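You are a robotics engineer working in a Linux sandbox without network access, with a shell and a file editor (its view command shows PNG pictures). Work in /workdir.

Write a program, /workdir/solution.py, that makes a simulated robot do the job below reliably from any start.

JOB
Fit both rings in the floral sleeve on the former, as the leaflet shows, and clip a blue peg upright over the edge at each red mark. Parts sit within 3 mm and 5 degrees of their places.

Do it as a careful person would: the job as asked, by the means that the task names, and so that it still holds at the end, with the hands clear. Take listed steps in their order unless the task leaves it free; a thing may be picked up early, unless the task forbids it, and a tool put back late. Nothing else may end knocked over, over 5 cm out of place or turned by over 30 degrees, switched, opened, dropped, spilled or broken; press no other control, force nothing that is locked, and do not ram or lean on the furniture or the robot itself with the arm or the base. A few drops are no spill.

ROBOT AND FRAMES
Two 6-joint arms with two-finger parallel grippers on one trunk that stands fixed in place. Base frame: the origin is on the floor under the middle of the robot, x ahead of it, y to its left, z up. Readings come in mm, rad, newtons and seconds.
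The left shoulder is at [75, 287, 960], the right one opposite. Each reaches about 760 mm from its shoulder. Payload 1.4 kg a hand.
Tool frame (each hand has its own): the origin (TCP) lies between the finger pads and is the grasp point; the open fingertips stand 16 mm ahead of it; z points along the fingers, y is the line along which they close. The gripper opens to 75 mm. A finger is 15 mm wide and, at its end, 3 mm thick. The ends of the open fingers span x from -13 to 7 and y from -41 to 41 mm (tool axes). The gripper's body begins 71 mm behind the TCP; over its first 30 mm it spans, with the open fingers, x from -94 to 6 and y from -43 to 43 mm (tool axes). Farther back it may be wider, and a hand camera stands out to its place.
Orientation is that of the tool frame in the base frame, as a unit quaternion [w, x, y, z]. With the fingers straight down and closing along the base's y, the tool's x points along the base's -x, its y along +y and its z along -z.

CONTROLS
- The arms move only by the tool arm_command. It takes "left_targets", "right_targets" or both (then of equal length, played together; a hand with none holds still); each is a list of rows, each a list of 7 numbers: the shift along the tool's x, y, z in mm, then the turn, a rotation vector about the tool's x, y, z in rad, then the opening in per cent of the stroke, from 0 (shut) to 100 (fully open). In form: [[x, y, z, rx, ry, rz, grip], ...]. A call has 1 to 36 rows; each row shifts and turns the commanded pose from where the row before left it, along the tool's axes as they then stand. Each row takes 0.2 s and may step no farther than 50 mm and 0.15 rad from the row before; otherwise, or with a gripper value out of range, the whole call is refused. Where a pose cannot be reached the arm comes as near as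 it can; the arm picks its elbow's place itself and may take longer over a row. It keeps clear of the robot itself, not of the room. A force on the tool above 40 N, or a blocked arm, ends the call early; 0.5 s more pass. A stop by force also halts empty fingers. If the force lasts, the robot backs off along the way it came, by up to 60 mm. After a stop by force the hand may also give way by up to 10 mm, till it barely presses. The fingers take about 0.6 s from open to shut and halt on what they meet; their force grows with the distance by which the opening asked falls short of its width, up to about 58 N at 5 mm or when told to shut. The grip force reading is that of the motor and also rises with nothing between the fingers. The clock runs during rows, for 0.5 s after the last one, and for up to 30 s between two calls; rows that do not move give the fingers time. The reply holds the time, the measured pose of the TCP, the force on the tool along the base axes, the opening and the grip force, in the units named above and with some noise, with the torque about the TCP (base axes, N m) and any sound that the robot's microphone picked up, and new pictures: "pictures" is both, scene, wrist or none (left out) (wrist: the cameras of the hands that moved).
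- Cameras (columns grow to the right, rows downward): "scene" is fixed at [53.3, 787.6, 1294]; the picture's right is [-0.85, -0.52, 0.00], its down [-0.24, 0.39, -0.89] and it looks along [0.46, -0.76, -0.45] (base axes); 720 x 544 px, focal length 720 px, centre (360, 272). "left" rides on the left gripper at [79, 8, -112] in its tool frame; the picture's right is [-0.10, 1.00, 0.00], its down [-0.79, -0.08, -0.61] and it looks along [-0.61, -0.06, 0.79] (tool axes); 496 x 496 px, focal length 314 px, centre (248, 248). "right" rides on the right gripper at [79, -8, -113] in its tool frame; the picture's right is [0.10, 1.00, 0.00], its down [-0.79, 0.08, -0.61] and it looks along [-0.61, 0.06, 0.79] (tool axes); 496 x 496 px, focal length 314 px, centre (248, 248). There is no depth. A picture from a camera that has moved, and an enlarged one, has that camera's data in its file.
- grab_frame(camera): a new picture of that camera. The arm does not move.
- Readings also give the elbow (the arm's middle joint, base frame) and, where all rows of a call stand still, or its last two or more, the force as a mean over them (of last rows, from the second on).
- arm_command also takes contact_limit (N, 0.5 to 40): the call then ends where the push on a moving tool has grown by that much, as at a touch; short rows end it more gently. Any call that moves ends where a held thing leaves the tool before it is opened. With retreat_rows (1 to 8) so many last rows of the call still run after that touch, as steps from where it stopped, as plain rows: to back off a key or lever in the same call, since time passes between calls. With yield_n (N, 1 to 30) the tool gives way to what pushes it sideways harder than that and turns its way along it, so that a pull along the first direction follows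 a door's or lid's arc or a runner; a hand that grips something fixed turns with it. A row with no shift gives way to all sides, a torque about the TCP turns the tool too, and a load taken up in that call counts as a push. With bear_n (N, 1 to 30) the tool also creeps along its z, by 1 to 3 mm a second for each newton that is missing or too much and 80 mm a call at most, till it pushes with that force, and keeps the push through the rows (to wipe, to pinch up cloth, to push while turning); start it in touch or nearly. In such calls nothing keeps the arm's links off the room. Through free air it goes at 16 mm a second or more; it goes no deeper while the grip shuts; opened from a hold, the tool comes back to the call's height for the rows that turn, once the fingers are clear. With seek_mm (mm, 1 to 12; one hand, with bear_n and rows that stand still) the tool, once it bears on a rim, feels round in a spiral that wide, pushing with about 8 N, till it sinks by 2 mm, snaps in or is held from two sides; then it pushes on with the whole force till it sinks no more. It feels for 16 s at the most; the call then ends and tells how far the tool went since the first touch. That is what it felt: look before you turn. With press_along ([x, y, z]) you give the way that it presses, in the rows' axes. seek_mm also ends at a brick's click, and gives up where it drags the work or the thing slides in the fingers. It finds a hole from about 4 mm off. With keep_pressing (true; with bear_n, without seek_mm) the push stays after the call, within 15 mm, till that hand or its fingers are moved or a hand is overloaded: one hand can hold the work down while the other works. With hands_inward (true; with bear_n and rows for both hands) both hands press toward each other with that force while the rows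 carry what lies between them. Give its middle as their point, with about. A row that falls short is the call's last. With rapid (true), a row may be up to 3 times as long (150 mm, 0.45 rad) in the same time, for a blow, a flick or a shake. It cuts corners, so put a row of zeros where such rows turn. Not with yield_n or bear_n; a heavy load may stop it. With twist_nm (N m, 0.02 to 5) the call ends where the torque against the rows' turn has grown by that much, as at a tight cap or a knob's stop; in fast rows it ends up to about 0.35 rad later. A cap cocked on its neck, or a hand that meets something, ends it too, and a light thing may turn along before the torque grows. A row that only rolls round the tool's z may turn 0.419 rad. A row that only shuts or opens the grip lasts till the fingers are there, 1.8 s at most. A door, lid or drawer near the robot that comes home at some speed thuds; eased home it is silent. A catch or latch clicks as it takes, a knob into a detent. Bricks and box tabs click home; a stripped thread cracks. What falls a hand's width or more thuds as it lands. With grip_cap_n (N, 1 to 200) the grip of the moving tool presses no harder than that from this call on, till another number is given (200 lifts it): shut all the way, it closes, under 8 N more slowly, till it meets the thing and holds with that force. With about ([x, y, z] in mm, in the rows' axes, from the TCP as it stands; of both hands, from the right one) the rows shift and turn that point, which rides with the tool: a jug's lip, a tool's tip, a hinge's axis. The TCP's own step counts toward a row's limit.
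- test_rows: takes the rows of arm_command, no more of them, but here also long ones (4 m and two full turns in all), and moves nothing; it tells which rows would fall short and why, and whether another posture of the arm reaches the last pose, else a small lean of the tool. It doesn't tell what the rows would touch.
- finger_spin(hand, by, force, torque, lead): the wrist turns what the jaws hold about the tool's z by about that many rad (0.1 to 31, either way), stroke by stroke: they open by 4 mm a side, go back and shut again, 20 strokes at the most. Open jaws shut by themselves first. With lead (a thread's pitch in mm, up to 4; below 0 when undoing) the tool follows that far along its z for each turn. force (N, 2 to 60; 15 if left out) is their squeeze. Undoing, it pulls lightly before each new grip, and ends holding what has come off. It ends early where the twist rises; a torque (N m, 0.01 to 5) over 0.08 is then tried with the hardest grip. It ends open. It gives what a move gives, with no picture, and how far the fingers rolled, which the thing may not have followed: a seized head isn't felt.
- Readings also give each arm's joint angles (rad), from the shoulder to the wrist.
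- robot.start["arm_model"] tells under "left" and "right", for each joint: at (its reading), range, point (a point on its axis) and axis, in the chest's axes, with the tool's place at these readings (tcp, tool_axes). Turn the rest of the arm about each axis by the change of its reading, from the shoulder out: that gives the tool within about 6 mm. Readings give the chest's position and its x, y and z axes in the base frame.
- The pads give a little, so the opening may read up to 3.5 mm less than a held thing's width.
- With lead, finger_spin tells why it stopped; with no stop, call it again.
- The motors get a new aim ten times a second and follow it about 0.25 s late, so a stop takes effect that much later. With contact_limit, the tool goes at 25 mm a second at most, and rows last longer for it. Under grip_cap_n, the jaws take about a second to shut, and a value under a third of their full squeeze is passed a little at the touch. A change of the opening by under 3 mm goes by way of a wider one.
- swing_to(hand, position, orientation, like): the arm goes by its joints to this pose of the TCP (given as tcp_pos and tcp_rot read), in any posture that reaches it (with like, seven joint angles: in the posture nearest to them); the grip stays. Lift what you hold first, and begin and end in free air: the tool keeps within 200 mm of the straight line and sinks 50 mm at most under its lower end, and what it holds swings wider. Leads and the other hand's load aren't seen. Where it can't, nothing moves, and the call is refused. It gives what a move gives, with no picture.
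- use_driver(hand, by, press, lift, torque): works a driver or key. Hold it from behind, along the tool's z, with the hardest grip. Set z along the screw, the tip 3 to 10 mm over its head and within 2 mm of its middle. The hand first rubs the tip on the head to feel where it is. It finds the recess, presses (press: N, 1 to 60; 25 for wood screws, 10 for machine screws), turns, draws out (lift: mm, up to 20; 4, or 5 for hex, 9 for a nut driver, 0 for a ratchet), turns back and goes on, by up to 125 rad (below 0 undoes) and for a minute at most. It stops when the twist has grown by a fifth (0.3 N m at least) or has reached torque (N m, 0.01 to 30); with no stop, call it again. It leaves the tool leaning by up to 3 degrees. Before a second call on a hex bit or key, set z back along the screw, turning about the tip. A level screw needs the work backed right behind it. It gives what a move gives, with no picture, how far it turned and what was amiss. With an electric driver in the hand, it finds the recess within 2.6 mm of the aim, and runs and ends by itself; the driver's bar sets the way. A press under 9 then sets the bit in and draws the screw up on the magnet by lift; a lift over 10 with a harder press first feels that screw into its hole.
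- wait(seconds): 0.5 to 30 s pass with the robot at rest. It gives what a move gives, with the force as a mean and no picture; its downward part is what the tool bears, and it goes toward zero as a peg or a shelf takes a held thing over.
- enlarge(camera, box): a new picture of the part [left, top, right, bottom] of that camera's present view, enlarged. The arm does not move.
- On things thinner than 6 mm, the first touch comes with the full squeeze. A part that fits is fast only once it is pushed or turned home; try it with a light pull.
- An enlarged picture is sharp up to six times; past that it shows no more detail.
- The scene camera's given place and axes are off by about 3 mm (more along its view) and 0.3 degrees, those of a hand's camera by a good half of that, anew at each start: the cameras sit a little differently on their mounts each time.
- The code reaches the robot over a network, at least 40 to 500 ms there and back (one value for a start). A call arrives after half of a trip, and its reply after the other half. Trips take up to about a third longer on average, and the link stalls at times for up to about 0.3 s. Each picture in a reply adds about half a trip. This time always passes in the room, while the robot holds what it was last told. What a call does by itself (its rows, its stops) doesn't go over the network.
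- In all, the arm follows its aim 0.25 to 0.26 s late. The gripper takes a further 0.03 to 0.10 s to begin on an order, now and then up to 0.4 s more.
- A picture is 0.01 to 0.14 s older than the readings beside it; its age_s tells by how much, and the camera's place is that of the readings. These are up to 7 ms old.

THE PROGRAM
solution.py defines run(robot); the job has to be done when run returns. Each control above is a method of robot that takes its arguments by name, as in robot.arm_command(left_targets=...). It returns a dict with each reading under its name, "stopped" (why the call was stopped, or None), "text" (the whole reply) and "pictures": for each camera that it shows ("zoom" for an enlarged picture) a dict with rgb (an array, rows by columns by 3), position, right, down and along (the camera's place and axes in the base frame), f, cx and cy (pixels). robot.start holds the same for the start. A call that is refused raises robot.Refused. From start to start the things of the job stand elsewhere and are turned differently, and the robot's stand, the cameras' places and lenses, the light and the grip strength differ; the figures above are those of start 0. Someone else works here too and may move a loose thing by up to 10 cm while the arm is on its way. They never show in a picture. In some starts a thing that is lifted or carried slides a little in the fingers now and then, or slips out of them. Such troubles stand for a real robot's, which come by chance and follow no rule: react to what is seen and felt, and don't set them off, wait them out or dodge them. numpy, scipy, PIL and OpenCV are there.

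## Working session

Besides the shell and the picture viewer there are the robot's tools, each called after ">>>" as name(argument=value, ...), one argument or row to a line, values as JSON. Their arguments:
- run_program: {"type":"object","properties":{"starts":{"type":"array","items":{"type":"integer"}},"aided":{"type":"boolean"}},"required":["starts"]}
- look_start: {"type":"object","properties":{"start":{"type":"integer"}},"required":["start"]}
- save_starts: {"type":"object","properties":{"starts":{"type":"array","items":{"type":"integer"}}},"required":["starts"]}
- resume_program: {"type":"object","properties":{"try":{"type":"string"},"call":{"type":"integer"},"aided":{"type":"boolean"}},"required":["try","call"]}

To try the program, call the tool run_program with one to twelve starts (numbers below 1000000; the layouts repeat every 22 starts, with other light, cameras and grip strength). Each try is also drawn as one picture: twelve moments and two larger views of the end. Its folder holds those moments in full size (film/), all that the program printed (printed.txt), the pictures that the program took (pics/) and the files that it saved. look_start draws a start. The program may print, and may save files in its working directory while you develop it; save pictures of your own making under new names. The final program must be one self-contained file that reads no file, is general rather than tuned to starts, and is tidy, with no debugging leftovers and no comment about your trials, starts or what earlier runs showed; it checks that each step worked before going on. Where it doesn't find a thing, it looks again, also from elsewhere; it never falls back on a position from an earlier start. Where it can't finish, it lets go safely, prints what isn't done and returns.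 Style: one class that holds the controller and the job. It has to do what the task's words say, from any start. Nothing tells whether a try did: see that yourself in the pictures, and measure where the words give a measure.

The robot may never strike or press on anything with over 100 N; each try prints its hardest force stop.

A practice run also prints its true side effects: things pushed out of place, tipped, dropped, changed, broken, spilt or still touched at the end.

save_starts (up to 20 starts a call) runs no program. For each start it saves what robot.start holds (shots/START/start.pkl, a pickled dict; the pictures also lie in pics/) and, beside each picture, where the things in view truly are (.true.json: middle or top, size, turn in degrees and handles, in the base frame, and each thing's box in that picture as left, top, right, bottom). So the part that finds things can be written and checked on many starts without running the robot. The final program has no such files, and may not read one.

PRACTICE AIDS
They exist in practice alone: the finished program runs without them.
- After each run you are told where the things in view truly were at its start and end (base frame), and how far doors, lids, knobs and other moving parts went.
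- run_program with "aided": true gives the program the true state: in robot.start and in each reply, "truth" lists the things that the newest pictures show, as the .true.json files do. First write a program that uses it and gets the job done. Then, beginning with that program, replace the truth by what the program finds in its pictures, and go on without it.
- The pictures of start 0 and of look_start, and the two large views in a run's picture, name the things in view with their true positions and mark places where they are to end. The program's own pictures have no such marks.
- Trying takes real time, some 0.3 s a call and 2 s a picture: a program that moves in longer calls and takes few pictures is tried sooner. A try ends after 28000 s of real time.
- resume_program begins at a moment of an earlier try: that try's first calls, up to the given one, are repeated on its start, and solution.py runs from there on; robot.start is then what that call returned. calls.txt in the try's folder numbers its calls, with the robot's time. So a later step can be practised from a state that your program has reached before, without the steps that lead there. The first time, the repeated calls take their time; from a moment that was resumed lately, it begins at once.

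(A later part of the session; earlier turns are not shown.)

```bash
cd /workdir && ls -la && wc -l *.py && head -c 6000 runs/007_start19/printed.txt && ls runs/007_start19 runs/007_start19/pics
```

```text
total 2408
drwxr-xr-x  6 agent agent    4096 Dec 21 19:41 .
drwxr-xr-x 22 root  root     4096 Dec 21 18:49 ..
-rw-r--r--  1 agent agent    3140 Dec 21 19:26 arm.py
-rw-r--r--  1 agent agent    1910 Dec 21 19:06 base.py
-rw-r--r--  1 agent agent     218 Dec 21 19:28 build.py
-rw-r--r--  1 agent agent   13049 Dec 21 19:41 core.py
-rw-r--r--  1 agent agent     813 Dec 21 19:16 dbg.py
-rw-r--r--  1 agent agent    1174 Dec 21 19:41 dev.py
-rw-r--r--  1 agent agent    1550 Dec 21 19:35 em.py
-rw-r--r--  1 agent agent    2934 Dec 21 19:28 exp1.py
-rw-r--r--  1 agent agent    1481 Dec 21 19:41 exp2.py
-rw-r--r--  1 agent agent    1058 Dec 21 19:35 fing.py
-rw-r--r--  1 agent agent     774 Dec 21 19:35 fing2.py
-rw-r--r--  1 agent agent    1138 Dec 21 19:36 fing3.py
-rw-r--r--  1 agent agent    2024 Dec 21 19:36 fing4.py
-rw-r--r--  1 agent agent    4522 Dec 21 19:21 geo.py
-rw-r--r--  1 agent agent     558 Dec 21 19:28 j.py
-rw-r--r--  1 agent agent    1852 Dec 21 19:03 kin.py
-rw-r--r--  1 agent agent    4167 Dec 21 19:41 kit.py
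-rw-r--r--  1 agent agent     801 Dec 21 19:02 lib.py
-rw-r--r--  1 agent agent  529841 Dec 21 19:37 m0.png
-rw-r--r--  1 agent agent 1730395 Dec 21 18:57 m1.png
-rw-r--r--  1 agent agent     464 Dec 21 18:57 mont.py
drwxr-xr-x  2 agent agent    4096 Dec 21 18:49 pics
-rw-r--r--  1 agent agent    1291 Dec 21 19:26 reach.py
drwxr-xr-x 10 agent agent    4096 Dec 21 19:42 runs
drwxr-xr-x 24 agent agent    4096 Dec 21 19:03 shots
-rw-r--r--  1 agent agent   43088 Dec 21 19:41 solution.py
drwxr-xr-x  3 agent agent    4096 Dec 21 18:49 start0
-rw-r--r--  1 agent agent     873 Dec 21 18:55 summ.py
-rw-r--r--  1 agent agent    1432 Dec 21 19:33 sv.py
-rw-r--r--  1 agent agent   20123 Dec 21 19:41 vis.py
    66 arm.py
    35 base.py
     4 build.py
   237 core.py
    16 dbg.py
    20 dev.py
    23 em.py
    40 exp1.py
    24 exp2.py
    17 fing.py
    15 fing2.py
    19 fing3.py
    36 fing4.py
    67 geo.py
    10 j.py
    40 kin.py
    85 kit.py
    20 lib.py
    10 mont.py
    28 reach.py
   856 solution.py
    13 summ.py
    19 sv.py
   419 vis.py
  2119 total
mount right [  79.73   -8.13 -110.74] [  77.84   -9.09 -111.34] 0.7788796568212176
  L1 r t3 sc0.72 [-0.3  1.5  0.3][ 2.2  3.3 -2.3] board:601/0.90 former:255/0.98 spoked:373/0.99 
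  L2 r t10 sc0.72 [-0.9 -4.2 -4.1][-0.3  0.2  0.3] board:190/0.84 former:647/0.90 plain:126/1.00 spoked:4/1.00 
  L3 r t14 sc0.72 [-1.   1.1  0.6][0.1 0.  0.2] board:74/0.53 former:416/0.96 plain:39/1.00 
0 8 aim 0.0 q [0. 0. 0. 0. 0. 0.] extra [0. 0. 0.] joint 0.0
0 8 aim 8.0 q [ 8.9  0.8 -1.3 -0.6  0.7  2. ] extra [ 0.1 -0.3 -0.1] joint -0.6
0 8 aim 16.0 q [17.9  1.1 -1.8 -0.6  2.8  3.7] extra [ 0.1 -0.2 -0.3] joint -0.3
0 -4 aim 12.0 q [16.1  1.1 -1.6 -0.5  2.6  3.8] extra [-0.4  0.7 -0.2] joint 1.5
0 -4 aim 8.0 q [15.   1.2 -1.6 -0.5  4.8  5.9] extra [-0.8  1.3 -0.1] joint 3.0
0 -4 aim 4.0 q [11.3  1.1 -1.7 -0.5  2.6  3.9] extra [-1.3  2.5 -0.1] joint 4.6
0 -4 aim 0.0 q [ 8.8  1.2 -1.3 -0.6  4.4  4.1] extra [-1.3  2.5 -0.1] joint 5.0
0 -4 aim -4.0 q [ 3.8  0.6 -0.3 -1.1  2.6  4.3] extra [-1.1  2.4 -0.1] joint 4.4
0 -4 aim -8.0 q [ 0.8  0.9 -0.3 -1.2  4.8  4.3] extra [-1.2  2.5  0. ] joint 4.9
0 4 aim -4.0 q [ 1.8  1.3 -0.3 -1.4  4.2  4.2] extra [-0.8  1.8 -0.1] joint 3.6
0 4 aim 0.0 q [ 4.2  1.6 -1.5 -0.7  4.5  4.2] extra [-0.3  0.6 -0.3] joint 1.3
0 4 aim 4.0 q [ 6.7  1.7 -1.7 -0.9  4.7  5.7] extra [ 0.  -0.3 -0.3] joint -0.4
0 4 aim 8.0 q [ 8.2  1.8 -1.7 -1.1  2.5  4.2] extra [-0.  -0.4 -0.2] joint -0.8
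0 4 aim 12.0 q [16.   1.6 -1.5 -0.6  4.8  5.7] extra [ 0.  -0.2 -0.3] joint -0.3
4 8 aim 0.0 q [0. 0. 0. 0. 0. 0.] extra [0. 0. 0.] joint 0.0
4 8 aim 8.0 q [ 0.1 -0.4  0.4 -1.7  9.5 -0.2] extra [ 0.   0.1 -0.2] joint 0.1
4 8 aim 16.0 q [ 1.6  0.2  0.5  1.6 21.2  0.1] extra [ 0.5 -0.4  0.1] joint 0.8
4 -4 aim 12.0 q [ 2.2  0.1  0.3  1.5 21.1  0.3] extra [ 0.3 -0.3 -0.2] joint 0.6
4 -4 aim 8.0 q [ 3.6  1.1 -0.1  1.4 21.6  2. ] extra [ 0.5 -0.7  0.1] joint 1.3
4 -4 aim 4.0 q [ 2.6  0.4  0.4  1.3 16.7 -2.2] extra [ 0.3 -0.4  0. ] joint 2.4
4 -4 aim 0.0 q [ 2.2  0.7 -0.3  1.2 10.4 -1.9] extra [ 0.3 -0.3 -0.1] joint 1.9
4 -4 aim -4.0 q [ 2.1  0.6 -0.4  1.1 10.4 -1.9] extra [ 0.4 -0.2 -0.1] joint 1.6
4 -4 aim -8.0 q [ 2.6  1.4 -2.   1.3  5.  -2.1] extra [ 0.2 -0.4  0. ] joint 1.9
4 4 aim -4.0 q [ 2.5  1.5 -2.2  1.1  5.  -2.1] extra [ 0.1 -0.3 -0.1] joint 1.6
4 4 aim 0.0 q [ 1.7  1.3 -2.2  0.9  5.6 -2. ] extra [-0.   0.2 -0.1] joint -0.1
4 4 aim 4.0 q [ 3.   1.5 -1.9  1.1 10.8  2.3] extra [ 0.3 -0.2  0.1] joint 1.0
4 4 aim 8.0 q [ 1.7  1.6 -2.   1.  10.5  2.2] extra [-0.1  0.3  0. ] joint -0.3
4 4 aim 12.0 q [ 3.7  1.3 -2.3 -0.  21.2  2. ] extra [ 0.3 -0.2 -0.3] joint 0.5
5 8 aim 0.0 q [0. 0. 0. 0. 0. 0.] extra [0. 0. 0.] joint 0.0
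5 8 aim 8.0 q [-0.6  0.1 -0.1 -0.  -0.4 -0. ] extra [-0.3  0.2 -0.2] joint -0.6
5 8 aim 16.0 q [ 0.8  0.5 -0.  -0.4 -0.6  8.9] extra [-0.1 -0.4 -0. ] joint 0.4
5 -4 aim 12.0 q [ 0.8  0.6  0.  -0.4 -0.6  8.9] extra [-0.1 -0.4  0. ] joint 0.4
5 -4 aim 8.0 q [-1.1  0.3  0.5  0.  -0.4  8.9] extra [-0.5  0.7  0.1] joint -0.4
5 -4 aim 4.0 q [-1.2  0.3  0.6  0.1 -0.3  8.9] extra [-0.5  0.7  0.1] joint -0.5
5 -4 aim 0.0 q [ 0.   0.4  0.9 -1.7 -0.3  0.2] extra [-0.2  0.1 -0.1] joint 1.0
5 -4 aim -4.0 q [ 0.1 -0.1  2.1 -2.2 -0.3  0.2] extra [-0.   0.1 -0.1] joint 0.5
5 -4 aim -8.0 q [-0.5  0.2  2.1  1.  -0.8 -7.9] extra [-0.   0.3 -0. ] joint -0.2
5 4 aim -4.0 q [ 0.4 -0.   1.9  1.  -0.4 -7.9] extra [ 0.1 -0.1 -0.2] joint 0.2
5 4 aim 0.0 q [ 0.6  0.9  0.4  0.8 -0.4 -3. ] extra [-0.3 -0.3 -0.1] joint 0.6
5 4 aim 4.0 q [ 0.2  1.1  0.5  0.7 -0.7 -2.9] extra [-0.3 -0.1  0.1] joint 0.2
5 4 aim 8.0 q [ 0.2  1.9 -0.1  0.8 -0.4  5.2] extra [-0.4 -0.   0.1] joint 0.3
5 4 aim 12.0 q [ 0.1  1.8 -0.3  0.7 -0.4  5.2] extra [-0.5  0.   0.1] joint 0.2
    s [  4.9 -29.4 -24.9  -0.1   0.2   0.1] [-32.6  13.3   0.   17.9 -20.1 -17.7] [-34.9   8.5   2.2  21.1 -20.9 -17.1]
    s [-0.6 13.2 -4.1  0.4 -0.8  0.5] [  0.    6.5   0.  -11.  -30.4  -3. ] [ -1.5   5.7   1.9 -17.1 -30.8  -1.9]
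    s [-2.2  1.4 -1.7 -0.5 -0.8 -0.4] [ 0.   0.   0.   3.6 -5.9 -3.2] [ 0.2  2.7 -0.3  6.7 -6.  -1. ]
    s [ 2.   0.3  3.7 -0.5 -1.2 -0.6] [ 0.   0.  -3.5  0.   0.  -4.9] [ -0.1   5.6 -10.7   5.3  -0.5  -4.5]
    s [-1.9 -0.8  2.6 -0.4 -1.1 -0.7] [ 0.  -3.2  0.   4.5  0.  -0.5] [-0.3 -2.9 -0.9  4.9 -2.6 -2.7]
    s [-0.2 -0.6 -0.5 -0.3 -1.1 -0.8] [0.  0.  0.  1.  2.3 3.7] [-0.1 -0.1  0.1  0.1  2.1  5.2]
    s [-0.1 -0.6 -0.5 -0.4 -1.2 -0.7] [ 0.   0.   0.   1.   0.  -5.1] [ 0.4 -1.8  0.6  0.2 -0.4 -3.9]
    s [ 0.2 -0.6 -2.1 -0.4 -1.1 -0.8] [20.8  0.   0.   2.1 45.6  0. ] [20.7 -0.3 -1.3  6.2 43.1 -7.3]
    s [ 5.6 -9.  -0.6  0.9 -0.7 -0.6] [ 0.   0.   0.  -1.3 27.9 10.5] [ 0.1  1.6 -1.4 -2.4 26.1  8.9]
    s [-0.3 -1.1 -0.4  1.3 -0.5  0.4] [0.  0.  0.  1.1 3.1 4.6] [ 2.  -1.5  0.3  2.2  4.   7. ]
settle [0, 0, -10] False
  L4 r t128 sc0.72 [ 0.4 -0.1 -0.8][-0.  0.  0.] board:72/0.62 former:454/0.96 plain:11/1.00 
    s [10.7 -2.1 25.5  1.2 -0.6  0.6] [-22.5 -14.1   0.  -17.5 -33.7  -2.9] [-20.8 -14.8   1.6 -18.4 -26.5  -7. ]
    s [-4.7 11.7  1.   0.4  0.3  0.5] [  0.    0.    0.   -1.7 -29.1   4.1] [ -1.9   0.5   0.   -2.8 -29.6   4.9]
    s [-1.3  2.1 -0.4 -0.5  0.  -0.1] [ 0.   0.   0.   0.  -5.7  0. ] [ 1.6 -0.7 -0.3 -0.3 -0.1  0.3]
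    s [-0.8 -0.1 -1.4 -0.5  0.1 -0.2] [0.  0.  0.  2.5 0.  1.3] [-1.5  0.4 -1.3  7.5 -5.2  3.4]
    s [ 1.9  0.4 -0.2 -0.7 -0.2 -0.2] [ 0.   0.   0.  -2.   0.  -4.8] [-0.7 -0.2 -0.3 -0.3 -1.7 -8.6]
    s [ 1.   1.4 -0.7 -0.5 -0.1 -0.4] [ 0.   0.   0.  -1.1 -1.8  0. ] [ 0.7  0.  -0.2 -0.1 -0.1  0.2]
    s [ 1.2  0.5 -0.9 -0.5 -0.1 -0.4] [ 0.  0.  0.  0.  0. -2.] [-1.  -0.5  0.3  0.  -6.8 -0. ]
    s [ 2.2 -0.8 -1.2 -0.7 -0.2 -0.6] [ 0.   1.9  0.  -3.5  3.9  0. ] [ 0.3  0.9  1.8 -8.9  8.8 -2.5]
    s [-1.6  0.5 -1.7 -0.5  0.1 -0.5] [0.  0.  0.  3.3 0.  8.6] [-0.7  1.5 -0.4  1.9 -1.7  6.8]
settle [4, 0, 0] True
  L5 r t141 sc0.72 [-1.   2.6  0.2][-0.  -0.   0.2] board:75/0.48 former:407/0.97 plain:40/1.00 
    s [-8.5  4.3 -1.  -0.7 -0.  -0.5] [21.3 -3.6  0.  13.6 27.7  2.8] [20.2 -2.5  1.7 10.2 22.7  runs/007_start19:
L001_r.jpg
L002_r.jpg
L003_r.jpg
L004_r.jpg
L005_r.jpg
L006_r.jpg
L007_r.jpg
L008_r.jpg
L009_r.jpg
calls.txt
film
film.png
pics
printed.txt
solution.py

runs/007_start19/pics:
000_left.json
000_left.png
000_right.json
000_right.png
000_scene.json
000_scene.png
003_right.json
003_right.png
006_right.json
006_right.png
008_right.json
008_right.png
011_right.json
011_right.png
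013_right.json
013_right.png
015_right.json
015_right.png
018_right.json
018_right.png
020_right.json
020_right.png
022_right.json
022_right.png
025_right.json
025_right.png
027_right.json
027_right.png
030_right.json
030_right.png
032_right.json
032_right.png
034_right.json
034_right.png
037_right.json
037_right.png
039_right.json
039_right.png
042_right.json
042_right.png
044_right.json
044_right.png
046_right.json
046_right.png
049_right.json
049_right.png
051_right.json
051_right.png
053_right.json
053_right.png
056_right.json
056_right.png
058_right.json
058_right.png
061_right.json
061_right.png
063_right.json
063_right.png
066_right.json
066_right.png
068_right.json
068_right.png
070_right.json
070_right.png
073_right.json
073_right.png
075_right.json
075_right.png
078_right.json
078_right.png
080_right.json
080_right.png
082_right.json
082_right.png
085_right.json
085_right.png
087_right.json
087_right.png
089_right.json
089_right.png
092_right.json
092_right.png
094_right.json
094_right.png
096_right.json
096_right.png
099_right.json
099_right.png
101_right.json
101_right.png
104_right.json
104_right.png
106_right.json
106_right.png
108_right.json
108_right.png
121_right.json
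121_right.png
133_right.json
133_right.png
143_right.json
143_right.png
156_right.json
156_right.png
161_right.json
161_right.png
164_right.json
164_right.png
165_zoom.json
165_zoom.png
166_zoom.json
166_zoom.png
167_zoom.json
167_zoom.png
```

```bash
cd /workdir && cat vis.py
```

```text
from types import SimpleNamespace as Rec

import cv2
import numpy as np
from scipy.linalg import block_diag
from scipy.spatial import ConvexHull
from scipy.spatial.transform import Rotation

DEG = np.pi / 180
X, Y, Z = np.eye(3)


# ---------------------------------------------------------------- poses (4 x 4 matrices)

def unit(v):
    return v / np.maximum(np.linalg.norm(v, axis=-1, keepdims=True), 1e-9)


def turn(vector):
    """Rotation matrix of a rotation vector."""
    x, y, z = vector
    angle = np.sqrt(x * x + y * y + z * z)
    if angle < 1e-9:
        return np.eye(3)
    k = np.array([[0, -z, y], [z, 0, -x], [-y, x, 0]]) / angle
    return np.eye(3) + np.sin(angle) * k + (1 - np.cos(angle)) * k @ k


def rotvec(matrix):
    return Rotation.from_matrix(matrix).as_rotvec()


def pose(position=(0, 0, 0), axes=None, yaw=0.0):
    out = np.eye(4)
    out[:3, :3] = turn(Z * yaw) if axes is None else axes
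    out[:3, 3] = position
    return out


def inv(p):
    return pose(-p[:3, :3].T @ p[:3, 3], p[:3, :3].T)


def apply(p, points):
    return np.asarray(points, float) @ p[:3, :3].T + p[:3, 3]


def nudge(p, step):
    """The pose shifted by step[:3] and turned by step[3:] about its origin, in the outer axes."""
    return pose(p[:3, 3] + step[:3], turn(step[3:]) @ p[:3, :3])


def offset(a, b):
    """The step that nudges pose b onto pose a."""
    return np.r_[a[:3, 3] - b[:3, 3], rotvec(a[:3, :3] @ b[:3, :3].T)]


def spoke(angle):
    return np.stack([np.cos(angle), np.sin(angle), np.zeros_like(angle)], -1)


def yaw_of(p):
    return np.arctan2(p[1, 0], p[0, 0])


def wrap(angle, period=2 * np.pi):
    return (angle + period / 2) % period - period / 2


def spread(shift, turn_deg):
    """Sizes of a step's six parts: mm for the shift, degrees for the turn."""
    return np.r_[np.broadcast_to(shift, 3), np.broadcast_to(turn_deg, 3) * DEG]


def doubt(shift, turn_deg):
    """Covariance of a pose with these standard deviations."""
    return np.diag(spread(shift, turn_deg) ** 2)


def carry(lever):
    """Turns a step about one point into the same step about the point that lies that far from it."""
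    out = np.eye(6)
    out[:3, 3:] = np.cross(lever, np.eye(3))
    return out


# ---------------------------------------------------------------- solids and their edges

ANY, WHITE, BLUE, RED, DARK = range(5)


def hull(corners, tint=ANY, pitch=4.0, drawn=True, creases=True):
    """A convex solid, with points along its edges."""
    corners = np.asarray(corners, float)
    shape = ConvexHull(corners)
    normals = shape.equations[:, :3]
    rows = []
    for a, simplex in enumerate(shape.simplices if drawn else []):
        for k, b in enumerate(shape.neighbors[a]):
            if a < b and normals[a] @ normals[b] < 0.9999:
                p, q = corners[np.delete(simplex, k)]
                length = np.linalg.norm(q - p)
                count = int(round(length / pitch)) if length > 4 else int(length > 2.4)
                rows += [np.r_[p + (q - p) * (i + 0.5) / count, (q - p) / length, normals[a], normals[b]]
                         for i in range(count)]
    return Rec(kind='hull', planes=np.unique(shape.equations.round(6), axis=0), tint=tint,
               edges=np.reshape(rows, (-1, 12)), creases=creases, bounds=corners)


def block(centre, size, place=None, **options):
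    corners = np.array([[x, y, z] for x in (-.5, .5) for y in (-.5, .5) for z in (-.5, .5)]) * size + centre
    return hull(corners if place is None else apply(place, corners), **options)


def drum(low, high, radius, top_radius=None, hollow=False, tint=ANY, pitch=4.0):
    """An upright cylinder, cone or thin tube."""
    return Rec(kind='drum', low=low, high=high, radius=radius, top_radius=top_radius or radius,
               hollow=hollow, tint=tint, pitch=pitch,
               bounds=np.array([[*(radius * way[:2]), z] for way in (X, Y, -X, -Y) for z in (low, high)]))


def wire(points, tangents, tint=WHITE):
    return Rec(kind='wire', points=points, tangents=tangents, tint=tint, bounds=points)


def paint(points, tangents, tint=RED):
    """Ends of painted bands on a wire; the tangents point out of the paint."""
    return Rec(kind='paint', points=points, tangents=tangents, tint=tint, bounds=points)


def contour(start, end, outward, tint, pitch=1.5):
    """A straight piece of outline that is always seen from the same side."""
    start, end = np.asarray(start, float), np.asarray(end, float)
    share = np.linspace(0.1, 0.9, int(np.linalg.norm(end - start) / pitch) + 1)[:, None]
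    return Rec(kind='contour', tint=tint, bounds=np.array([start, end]),
               edges=np.c_[start + share * (end - start), 0 * share + unit(end - start), 0 * share + outward])


def outline(solid, eye):
    """Rows of point, tangent and outward direction (zero on a crease) of the edges that face the eye."""
    if solid.kind == 'contour':
        return solid.edges
    if solid.kind == 'hull':
        e = solid.edges
        sight = unit(eye - e[:, :3])
        a, b = (sight * e[:, 6:9]).sum(1), (sight * e[:, 9:]).sum(1)
        rim = np.minimum(a, b) < 0.05
        out = np.cross(e[:, 3:6], sight)
        out *= (np.sign((out * (e[:, 6:9] + e[:, 9:])).sum(1)) * rim)[:, None]
        sharp = ((e[:, 6:9] * e[:, 9:]).sum(1) < 0.8) & solid.creases
        return np.c_[e[:, :6], out][(np.maximum(a, b) > 0.05) & (rim | sharp)]
    if solid.kind in ('wire', 'paint'):
        p, t = solid.points, solid.tangents
        sight = unit(eye - p)
        across = unit(np.cross(t, sight))
        if solid.kind == 'paint':
            return np.c_[p, across, t][np.abs((t * sight).sum(1)) < 0.85]
        return np.r_[np.c_[p + WIRE * across, t, across], np.c_[p - WIRE * across, t, -across]]
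    angles = np.linspace(0, 2 * np.pi, int(2 * np.pi * solid.radius / solid.pitch), endpoint=False)
    out, along = spoke(angles), spoke(angles + np.pi / 2)
    rows = [np.c_[out * r + Z * z, along, 0 * out] for r, z in
            ((solid.radius, solid.low), (solid.top_radius, solid.high))]
    if solid.radius == solid.top_radius and np.hypot(*eye[:2]) > solid.radius:
        heights = np.arange(solid.low + 2, solid.high - 1, solid.pitch)[:, None]
        for side in (-1, 1):
            d = spoke(np.arctan2(eye[1], eye[0]) + side * np.arccos(solid.radius / np.hypot(*eye[:2])))
            rows.append(np.c_[d * solid.radius + heights * Z, 0 * heights + Z, 0 * heights + d])
    return np.concatenate(rows)


def blocks(solid, eye, points):
    """Which of the points the solid hides from the eye."""
    ray = points - eye
    end = 1 - 0.8 / np.linalg.norm(ray, axis=1)
    if solid.kind == 'hull':
        height = solid.planes[:, :3] @ eye + solid.planes[:, 3] + 0.15
        rate = ray @ solid.planes[:, :3].T
        cut = -height / np.where(np.abs(rate) < 1e-9, 1e-9, rate)
        enter = np.where(rate <= -1e-9, cut, 0).max(1).clip(0)
        return enter < np.minimum(np.where(rate > -1e-9, cut, 1).min(1), end)
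    if solid.kind != 'drum':
        return np.zeros(len(points), bool)
    radius = min(solid.radius, solid.top_radius) - 0.3
    a, b = (ray[:, :2] ** 2).sum(1) + 1e-9, ray[:, :2] @ eye[:2]
    square = b * b - a * (eye[:2] @ eye[:2] - radius ** 2)
    cuts = (np.sqrt(square.clip(0))[:, None] * [-1, 1] - b[:, None]) / a[:, None]
    if solid.hollow:
        z = eye[2] + cuts * ray[:, 2:]
        hit = (z > solid.low + 0.3) & (z < solid.high - 0.3) & (cuts > 0) & (cuts < end[:, None] - 0.01)
        return (square > 0) & hit.any(1)
    ends = np.sort((np.array([solid.low + 0.2, solid.high - 0.2]) - eye[2]) / (ray[:, 2:] + 1e-9), axis=1)
    enter, leave = np.maximum(cuts[:, 0], ends[:, 0]).clip(0), np.minimum(cuts[:, 1], ends[:, 1])
    return (square > 0) & (enter < np.minimum(leave, end))


WIRE = 1.5


# ---------------------------------------------------------------- pictures

def make_view(picture):
    """A picture with its camera's pose and the channels in which edges are sought."""
    axes = Rotation.from_matrix(np.column_stack([picture[k] for k in ('right', 'down', 'along')])).as_matrix()
    rgb = np.asarray(picture['rgb'])
    r, g, b = np.log(cv2.GaussianBlur(rgb.astype(np.float32), (0, 0), 0.7) + 20).transpose(2, 0, 1)
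    channels = np.dstack([(r + g + b) / 3, 3 * (r - g), 1.5 * (g - b)])
    return Rec(rgb=rgb, channels=channels, pose=pose(picture['position'], axes), f=float(picture['f']),
               centre=np.array([picture['cx'], picture['cy']], float) - 0.5, size=np.array(rgb.shape[1::-1]), maps={})


# Each tint's signal, as a mix of the channels: it is higher inside the thing than beside it.
SIGNAL = np.array([[0, 0, 0], [0.8, -0.15, -0.4], [0, -0.25, -0.5], [0, 0.3, 0], [-0.6, 0, 0]])


def project(view, camera, points):
    local = apply(inv(camera), points)
    return view.centre + view.f * local[..., :2] / local[..., 2:].clip(1e-3)


def thing(solids, place, unsure=0.0):
    """A rigid set of solids with its pose, the covariance of that pose and a ball that holds it."""
    points = np.concatenate([s.bounds for s in solids])
    middle = (points.min(0) + points.max(0)) / 2
    return Rec(solids=solids, pose=place, doubt=np.zeros((6, 6)) + unsure, middle=middle,
               radius=np.linalg.norm(points - middle, axis=1).max() + 2)


def moved(item, place, unsure=None):
    return Rec(**{**vars(item), 'pose': place, 'doubt': item.doubt if unsure is None else unsure})


def in_view(view, camera, item, margin=0.0):
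    local = apply(inv(camera) @ item.pose, item.middle)
    low, high = -view.centre / view.f, (view.size - view.centre) / view.f
    outside = np.r_[(low * local[2] - local[:2]) / np.hypot(1, low), (local[:2] - high * local[2]) / np.hypot(1, high)]
    return outside.max() < item.radius + margin


def visible_edges(view, camera, things, screens):
    """The things' edge points in sight: place, pixel, normal in the picture, tint and owner."""
    eye = camera[:3, 3]
    rows = [np.zeros((0, 11))]
    for index, item in enumerate(things):
        local_eye, axes = apply(inv(item.pose), eye), item.pose[:3, :3].T
        for solid in item.solids:
            e = outline(solid, local_eye)
            rows.append(np.c_[apply(item.pose, e[:, :3]), e[:, 3:6] @ axes, e[:, 6:] @ axes,
                              np.tile([solid.tint, index], (len(e), 1))])
    e = np.concatenate(rows)
    pixel = project(view, camera, e[:, :3])
    e = e[((pixel > 3) & (pixel < view.size - 4)).all(1) & ((e[:, :3] - eye) @ camera[:3, 2] > 25)]
    for item in list(screens) + list(things):
        back = inv(item.pose)
        local_eye, local = apply(back, eye), apply(back, e[:, :3])
        near = np.flatnonzero(np.linalg.norm(np.cross(unit(local - local_eye), item.middle - local_eye), axis=1)
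                              < item.radius)
        if len(near):
            e = np.delete(e, near[np.any([blocks(s, local_eye, local[near]) for s in item.solids], 0)], 0)
    pixel = project(view, camera, e[:, :3])
    along = unit(project(view, camera, e[:, :3] + 0.1 * e[:, 3:6]) - pixel)
    normal = along[:, ::-1] * [1, -1]
    side = np.sign(((project(view, camera, e[:, :3] + 0.1 * e[:, 6:9]) - pixel) * normal).sum(1))
    normal *= np.where(side < 0, -1, 1)[:, None]
    return Rec(point=e[:, :3], pixel=pixel, normal=normal, tint=(e[:, 9] * (side != 0)).astype(int),
               owner=e[:, 10].astype(int))


def pixel_rates(view, camera, edges, things):
    """How the pixels move with a step of the camera (first six columns) and of each thing."""
    local = apply(inv(camera), edges.point)
    by_point = np.zeros((len(local), 2, 3))
    by_point[:, 0, 0] = by_point[:, 1, 1] = 1
    by_point[:, :, 2] = -local[:, :2] / local[:, 2:]
    by_point = by_point @ camera[:3, :3].T * (view.f / local[:, 2])[:, None, None]

    def about(origin):
        return np.concatenate([by_point, np.cross((edges.point - origin)[:, None], by_point)], 2)

    return np.concatenate([-about(camera[:3, 3])] + [about(thing.pose[:3, 3]) * (edges.owner == i)[:, None, None]
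                                                     for i, thing in enumerate(things)], 2)


def edge_strength(slope, tint):
    """Strength of an edge from the channels' slope along the outward normal."""
    signed = -(slope * SIGNAL[tint]).sum(-1)
    return np.where(tint == ANY, np.sqrt((slope ** 2).sum(-1)), signed.clip(0))


def edge_candidates(view, edges, reach, count=4):
    """The strongest edges along each normal: their distances in pixels, and their weights."""
    steps = np.arange(-reach - 1, reach + 1.01, 0.5)
    along = edges.normal[:, ::-1] * [1, -1]
    profile = 0
    for side in (-1.2, 0, 1.2):
        grid = (edges.pixel + side * along)[:, None] + steps[:, None] * edges.normal[:, None]
        profile = profile + cv2.remap(view.channels, grid.astype(np.float32), None, cv2.INTER_LINEAR,
                                      borderMode=cv2.BORDER_REPLICATE) / 3
    strength = edge_strength(profile[:, 2:] - profile[:, :-2], edges.tint[:, None])
    before, here, after = strength[:, :-2], strength[:, 1:-1], strength[:, 2:]
    peaks = np.where((here > before) & (here >= after) & (here > 0.012), here, 0)
    where = steps[2:-2] + 0.25 * (after - before) / np.maximum(2 * here - before - after, 1e-6)
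    best = np.argsort(-peaks, axis=1)[:, :count]
    peaks = np.take_along_axis(peaks, best, 1)
    return np.take_along_axis(where, best, 1).clip(-reach, reach), peaks / (peaks + 0.06)


def response_map(view, shrink, tint):
    """For each of 16 normal directions, a coarse map of how strong an edge of that tint lies nearby."""
    if (shrink, tint) not in view.maps:
        channels = cv2.resize(view.channels, None, fx=2 / shrink, fy=2 / shrink, interpolation=cv2.INTER_AREA)
        du, dv = (cv2.Sobel(channels, cv2.CV_32F, *order) / 8 for order in ((1, 0), (0, 1)))
        if tint == ANY:
            uu, uv, vv = (du * du).sum(2), (du * dv).sum(2), (dv * dv).sum(2)
            strength, angle = np.sqrt(uu + vv), np.arctan2(2 * uv, uu - vv) / 2
        else:
            u, v = -du @ SIGNAL[tint].astype(np.float32), -dv @ SIGNAL[tint].astype(np.float32)
            strength, angle = np.hypot(u, v), np.arctan2(v, u)
        strength = strength ** 2 / (strength ** 2 + (0.03 if tint == ANY else 0.06) ** 2)
        maps = []
        for k in range(16):
            match = np.cos(angle - np.float32(k * np.pi / 8))
            match = np.square(np.square(np.square(match if tint == ANY else match.clip(0))))
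            near = cv2.dilate(strength * match, np.ones((3, 3)))
            near = cv2.resize(near - 0.7 * cv2.blur(near, (15, 15)), None, fx=0.5, fy=0.5, interpolation=cv2.INTER_AREA)
            maps.append(np.pad(cv2.GaussianBlur(near, (0, 0), 0.7), 1))
        view.maps[shrink, tint] = np.array(maps)
    return view.maps[shrink, tint]


def coarse_steps(view, edges, rates, keep=4):
    """Searches a grid of steps (in standard deviations) for those that lay the edges on the picture's."""
    chosen = np.linspace(0, len(rates) - 1, min(len(rates), 300)).astype(int)
    flat = rates[chosen].reshape(-1, rates.shape[2])
    _, sizes, ways = np.linalg.svd(flat / np.sqrt(len(chosen)), full_matrices=False)
    sizes, ways = sizes[:6].clip(1e-6), ways[:6]
    bins = np.round(np.arctan2(edges.normal[chosen, 1], edges.normal[chosen, 0]) / (np.pi / 8)).astype(int) % 16
    tints, which = np.unique(edges.tint[chosen], return_inverse=True)
    steps, span = np.zeros((1, ways.shape[1])), 2.6 * sizes
    for shrink in (8, 4, 2):
        pitch = 0.9 * shrink
        if shrink > 2 and np.prod(2 * np.round(span / (pitch / 2)) + 1) * len(steps) < 6000:
            continue
        maps = np.array([response_map(view, shrink, tint) for tint in tints])
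        counts = np.round(span / pitch)
        while np.prod(2 * counts + 1) * len(steps) > 30000:
            counts[np.flatnonzero(counts)[-1]] -= 1
        grid = np.stack(np.meshgrid(*[np.arange(-n, n + 1) for n in counts]), -1).reshape(-1, len(counts))
        steps = (steps[:, None] + grid * pitch / sizes @ ways).reshape(-1, steps.shape[1])
        scores = []
        for part in np.array_split(steps, len(steps) // 2000 + 1):
            at = (edges.pixel[chosen] + (part @ flat.T).reshape(len(part), -1, 2) + 0.5) / shrink + 1
            u, v = at[..., 0].astype(int).clip(0, maps.shape[3] - 1), at[..., 1].astype(int).clip(0, maps.shape[2] - 1)
            scores.append(maps[which, bins, v, u].mean(1) - 0.003 * (part ** 2).sum(1))
        scores = np.concatenate(scores)
        best = []
        for _ in range(keep if shrink == 2 else 4 * keep):
            best.append(steps[scores.argmax()])
            scores[np.linalg.norm((steps - best[-1]) @ ways.T * sizes, axis=1) < 1.5 * pitch] = -9
        steps, span = np.array(best), np.minimum(2.6 * sizes, 0.6 * pitch)
    return np.unique(steps, axis=0)


def fit(view, camera, things, screens=()):
    """Lays the things' edges on the picture, moving the camera and the things as far as their doubts allow.

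    Screens only hide; those in camera.screens ride with the camera. Returns the camera and the things as
    found, each thing with the number of its edge points in sight and the share of them that lies on an edge.
    """
    present = [i for i, item in enumerate(things) if in_view(view, camera.pose, item, 30)]
    bodies = [camera] + [things[i] for i in present]
    roots = [vectors * np.sqrt(values.clip(0)) for values, vectors in (np.linalg.eigh(b.doubt) for b in bodies)]
    scale = block_diag(*[root[:, np.abs(root).max(0) > 1e-5] for root in roots])

    def placed(step):
        return [moved(b, nudge(b.pose, m)) for b, m in zip(bodies, (scale @ step).reshape(-1, 6))]

    def linearise(step):
        eye, *items = placed(step)
        hiding = [moved(s, eye.pose @ s.pose) for s in camera.screens] + list(screens)
        edges = visible_edges(view, eye.pose, items, hiding)
        return edges, pixel_rates(view, eye.pose, edges, items) @ scale

    def refine(step, reaches):
        out = Rec(step=step, score=-1.0, system=np.eye(len(step)), edges=None)
        for reach in reaches:
            edges, rates = linearise(step)
            if len(rates) < 8:
                break
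            rates = np.einsum('ni,nij->nj', edges.normal, rates)
            where, weight = edge_candidates(view, edges, reach)
            change = np.zeros_like(step)
            for width in np.geomspace(reach / 2, max(reach / 6, 0.55), 8):
                miss = where - (rates @ change)[:, None]
                belief = weight * np.exp(-0.5 * (miss / width) ** 2)
                belief /= belief.sum(1, keepdims=True) + 0.12
                system = rates.T @ (rates * belief.sum(1)[:, None]) / (2 * width) ** 2 + np.eye(len(step))
                change = np.linalg.solve(system, rates.T @ (belief * where).sum(1) / (2 * width) ** 2 - step)
            step = step + change
            edges.hit = (weight * (np.abs(where - (rates @ change)[:, None]) < 1.3)).max(1) > 0.2
            out = Rec(step=step, score=(belief.sum() - 0.25 * step @ step) / len(belief), system=system, edges=edges)
        return out

    starts = [np.zeros(scale.shape[1])]
    first, first_rates = linearise(starts[0])
    if len(first_rates) >= 8 and np.percentile(np.sqrt((first_rates ** 2).sum((1, 2))), 90) > 3:
        starts += list(coarse_steps(view, first, first_rates))
    best = refine(max((refine(step, (6.0, 3.0)) for step in starts), key=lambda r: r.score).step, (3.0, 2.0))
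    doubts = scale @ np.linalg.inv(best.system) @ scale.T
    found = placed(best.step)
    result = [moved(item, item.pose) for item in things]
    for item in result:
        item.seen, item.share = 0, 0.0
    for k, body in enumerate(found):
        body.doubt = doubts[6 * k:6 * k + 6, 6 * k:6 * k + 6]
        if k:
            hits = [] if best.edges is None else best.edges.hit[best.edges.owner == k - 1]
            body.seen, body.share = len(hits), np.sum(hits) / max(len(hits), 1)
            result[present[k - 1]] = body
    return Rec(camera=found[0], things=result, score=best.score, edges=best.edges)
```

```bash
cd /workdir && cat arm.py kit.py
```

```text
from vis import *

JOINTS = [0, 1, 3, 4, 5, 6]


def tool_axes(heading, tilt, roll=0.0):
    """Fingers leaning by tilt from straight down toward heading, closing level when roll is zero."""
    return turn(Z * heading) @ turn(Y * (np.pi - tilt)) @ turn(Z * roll)


def make_chain(start, hand):
    model = start['arm_model'][hand]
    chest = pose(start['chest position'], Rotation.from_matrix(np.array(start['chest axes']).T).as_matrix())
    tool = pose(model['tcp'], Rotation.from_matrix(np.array(model['tool_axes']).T).as_matrix())
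    chain = Rec(at=np.array(model['at'])[JOINTS], limits=np.array(model['range'])[JOINTS], tool=chest @ tool,
                points=apply(chest, np.array(model['point'])[JOINTS]),
                axes=unit(np.array(model['axis'])[JOINTS]) @ chest[:3, :3].T)
    return chain


def forward(chain, q):
    """The tool's pose and its Jacobian at these joint angles."""
    moved, points, axes = np.eye(4), [], []
    for point, axis, angle in zip(chain.points, chain.axes, q - chain.at):
        points.append(moved[:3, :3] @ point + moved[:3, 3])
        axes.append(moved[:3, :3] @ axis)
        spin = turn(axis * angle)
        moved = moved @ pose(point - spin @ point, spin)
    tool = moved @ chain.tool
    return tool, np.r_[np.cross(axes, tool[:3, 3] - np.array(points)).T, np.transpose(axes)]


def arm_shape(chain, tool, lengths=None):
    """Joint angles, up to each joint's sign and zero, that put the tool there, and the reach to spare."""
    wrist = apply(tool, chain.wrist)
    heading = np.arctan2(*(wrist - chain.points[0])[1::-1])
    out, side = spoke(heading), spoke(heading + np.pi / 2)
    z = tool[:3, 2]
    pitch, swing = np.arctan2(z[2], z @ out), np.arcsin(np.clip(z @ side, -1, 1))
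    hinge = np.cos(pitch) * Z - np.sin(pitch) * out
    roll = np.arctan2(tool[:3, 1] @ hinge, -tool[:3, 0] @ hinge)
    upper, fore, link, shoulder = chain.lengths
    x = (wrist - chain.points[0]) @ out - shoulder - link * np.cos(pitch)
    y = wrist[2] - chain.points[1][2] - link * np.sin(pitch)
    span = np.hypot(x, y)
    rise = np.arctan2(y, x) + np.arccos(np.clip((upper ** 2 + span ** 2 - fore ** 2) / (2 * upper * span), -1, 1))
    fall = np.arctan2(y - upper * np.sin(rise), x - upper * np.cos(rise))
    return np.array([heading, rise, fall - rise, wrap(pitch - fall), swing, roll]), upper + fore - span


def calibrate_chain(chain):
    p, a = chain.points, chain.axes
    wrist = p[4] + a[4] * ((p[5] - p[4]) @ a[4])
    chain.wrist = apply(inv(chain.tool), wrist)
    chain.lengths = [np.linalg.norm(v) for v in (p[2] - p[1], p[3] - p[2], wrist - p[3], (p[1] - p[0])[:2])]
    shape = arm_shape(chain, chain.tool)[0]
    chain.signs = np.sign(arm_shape(chain, forward(chain, chain.at + 0.02)[0])[0] - shape)
    chain.zero = chain.at - chain.signs * shape
    return chain


def inverse(chain, tool):
    """Joint angles for the pose, the reach to spare (mm) and the least room to a joint limit (rad)."""
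    shape, spare = arm_shape(chain, tool)
    q = chain.zero + chain.signs * shape
    return q, spare, np.minimum(q - chain.limits[:, 0], chain.limits[:, 1] - q).min()
from arm import *

# ---------------------------------------------------------------- the kit
# The board's frame lies on its top face, in the middle of the former's nest. Lengths are in mm.

RING = 71.5                      # radius of both rings, to the middle of the wire
SLEEVE, SLEEVE_HEIGHT = 75.0, 110.0
LEDGE, STEP_TOP, POST_TOP = 20.0, 30.0, 135.0
RIM = LEDGE + SLEEVE_HEIGHT
HUB, HUB_TOP = 20.0, 12.5
MARKS = (20 + 40 * np.arange(9)) * DEG
PLAIN_REST, SPOKED_REST = np.array([-105, 345, 15.5]), np.array([-5, -240, 15.5])
PEG_SLOTS = [np.array([-175.0, -136.0 - 31 * k, 57.0]) for k in range(9)]
PEG_JAW, PEG_HANDLE, PEG_ON_RAIL = 40.0, 33.0, 9.7 * DEG


def board_solids():
    solids = [block([-55, 0, -6], [320, 860, 12], pitch=10), block([-178, -260, 16], [6, 300, 32], pitch=8)]
    solids += [block([94, 0, 3], [10, 39.6, 6], pose(yaw=k * np.pi / 2)) for k in range(4)]
    for side in (-1, 1):
        solids += [block([x, y + 35 * side, 6.8], [159.6, 7.8, 13.6], pitch=6) for x, y, _ in (PLAIN_REST, SPOKED_REST)]
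        solids.append(block([-177.8, -260 + 154 * side, 20], [19.6, 7.6, 40], pitch=3))
    return solids


def former_solids(posts=True):
    solids = [drum(0, LEDGE, 88), drum(LEDGE, STEP_TOP, 69, 66)]
    for k in range(3 * posts):
        place = pose(yaw=k * 120 * DEG)
        solids.append(block([42, 0, 76.5], [9.7, 17.7, 93], place))
        for side in (-1, 1):
            horn = [(0, 123), (0, 126.5), (7.8, POST_TOP), (8.85, POST_TOP), (8.85, 123)]
            solids.append(hull(apply(place, [[x, side * y, z] for y, z in horn for x in (37.15, 46.85)]), pitch=3))
    return solids


def ring_solids(spoked):
    """A ring about the middle of its wire; the spoked one has a hub and red marks."""
    angles = np.arange(0, 360, 2.5) * DEG
    if not spoked:
        return [wire(RING * spoke(angles), spoke(angles + np.pi / 2))]
    angles = angles[np.abs(wrap(angles - MARKS[0], 40 * DEG)) > 5.5 * DEG]
    solids = [wire(RING * spoke(angles), spoke(angles + np.pi / 2)), drum(-1.5, HUB_TOP, HUB, pitch=3)]
    for side in (-1, 1):
        solids.append(paint(RING * spoke(MARKS + side * 4.3 * DEG), side * spoke(MARKS + np.pi / 2)))
    radii = np.arange(23, 69, 3.0)[:, None]
    solids += [wire(radii * way, 0 * radii + way) for way in spoke(np.arange(3) * 120 * DEG)]
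    return solids


def sleeve_solids():
    """The sleeve about the middle of its lower edge."""
    return [drum(0, SLEEVE_HEIGHT, SLEEVE - 0.2, hollow=True, pitch=3)]


def peg_solids(gape, pitch=3.0):
    """A peg about its pivot: z up along the line between its halves, x across them."""
    half = [(0, -PEG_JAW), (3.5, -PEG_JAW), (6, 6 - PEG_JAW), (6, PEG_HANDLE), (3.7, PEG_HANDLE), (0, 0)]
    corners = np.array([[x, y, z] for x, z in half for y in (-4.5, 4.5)]) @ turn(Y * -gape / 2).T
    return [hull(corners * [side, 1, 1], BLUE, pitch, creases=False) for side in (-1, 1)]


def racked_peg(slot):
    return pose(PEG_SLOTS[slot], turn(Y * PEG_ON_RAIL / 2))


def hand_solids(width):
    """What a hand hides from a camera, in the tool's frame."""
    solids = [block([-42, 0, -82], [106, 130, 62], drawn=False), block([-44, 0, -200], [70, 70, 180], drawn=False)]
    tip = [(4.5, -1, 16.5), (-9, -1, 16.5), (4.5, 5.5, 16.5), (-9, 5.5, 16.5)]
    neck = [(6.5, -1, -10), (-31, -1, -10), (6.5, 8.5, -10), (-31, 8.5, -10)]
    root = [(13, -1, -58), (-66, -1, -58), (13, 23, -58), (-66, 23, -58)]
    for side in (-1, 1):
        for part in (tip + neck, neck + root):
            solids.append(hull([[x, side * (width / 2 + y), z] for x, y, z in part], drawn=False))
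    return solids


def finger_contours(width):
    """The fingers' outline as their own camera sees it, in the tool's frame."""
    pieces = [((-9.8, 0.6, 13.4), (-22.8, 0.85, -1.6), -Y), ((-22.8, 0.85, -1.6), (-45, 1.65, -31.8), -Y),
              ((3.2, 5.1, 13.4), (5.2, 7.1, -7.6), Y), ((6.2, 7.7, -13.6), (10.2, 17, -46.6), Y),
              ((3.2, -0.2, 14.9), (-8.8, 0.4, 14.9), Z - Y)]
    return [contour((a + Y * width / 2) * mirror, (b + Y * width / 2) * mirror, out * mirror, DARK)
            for a, b, out in pieces for mirror in ([1, 1, 1], [1, -1, 1])]
```

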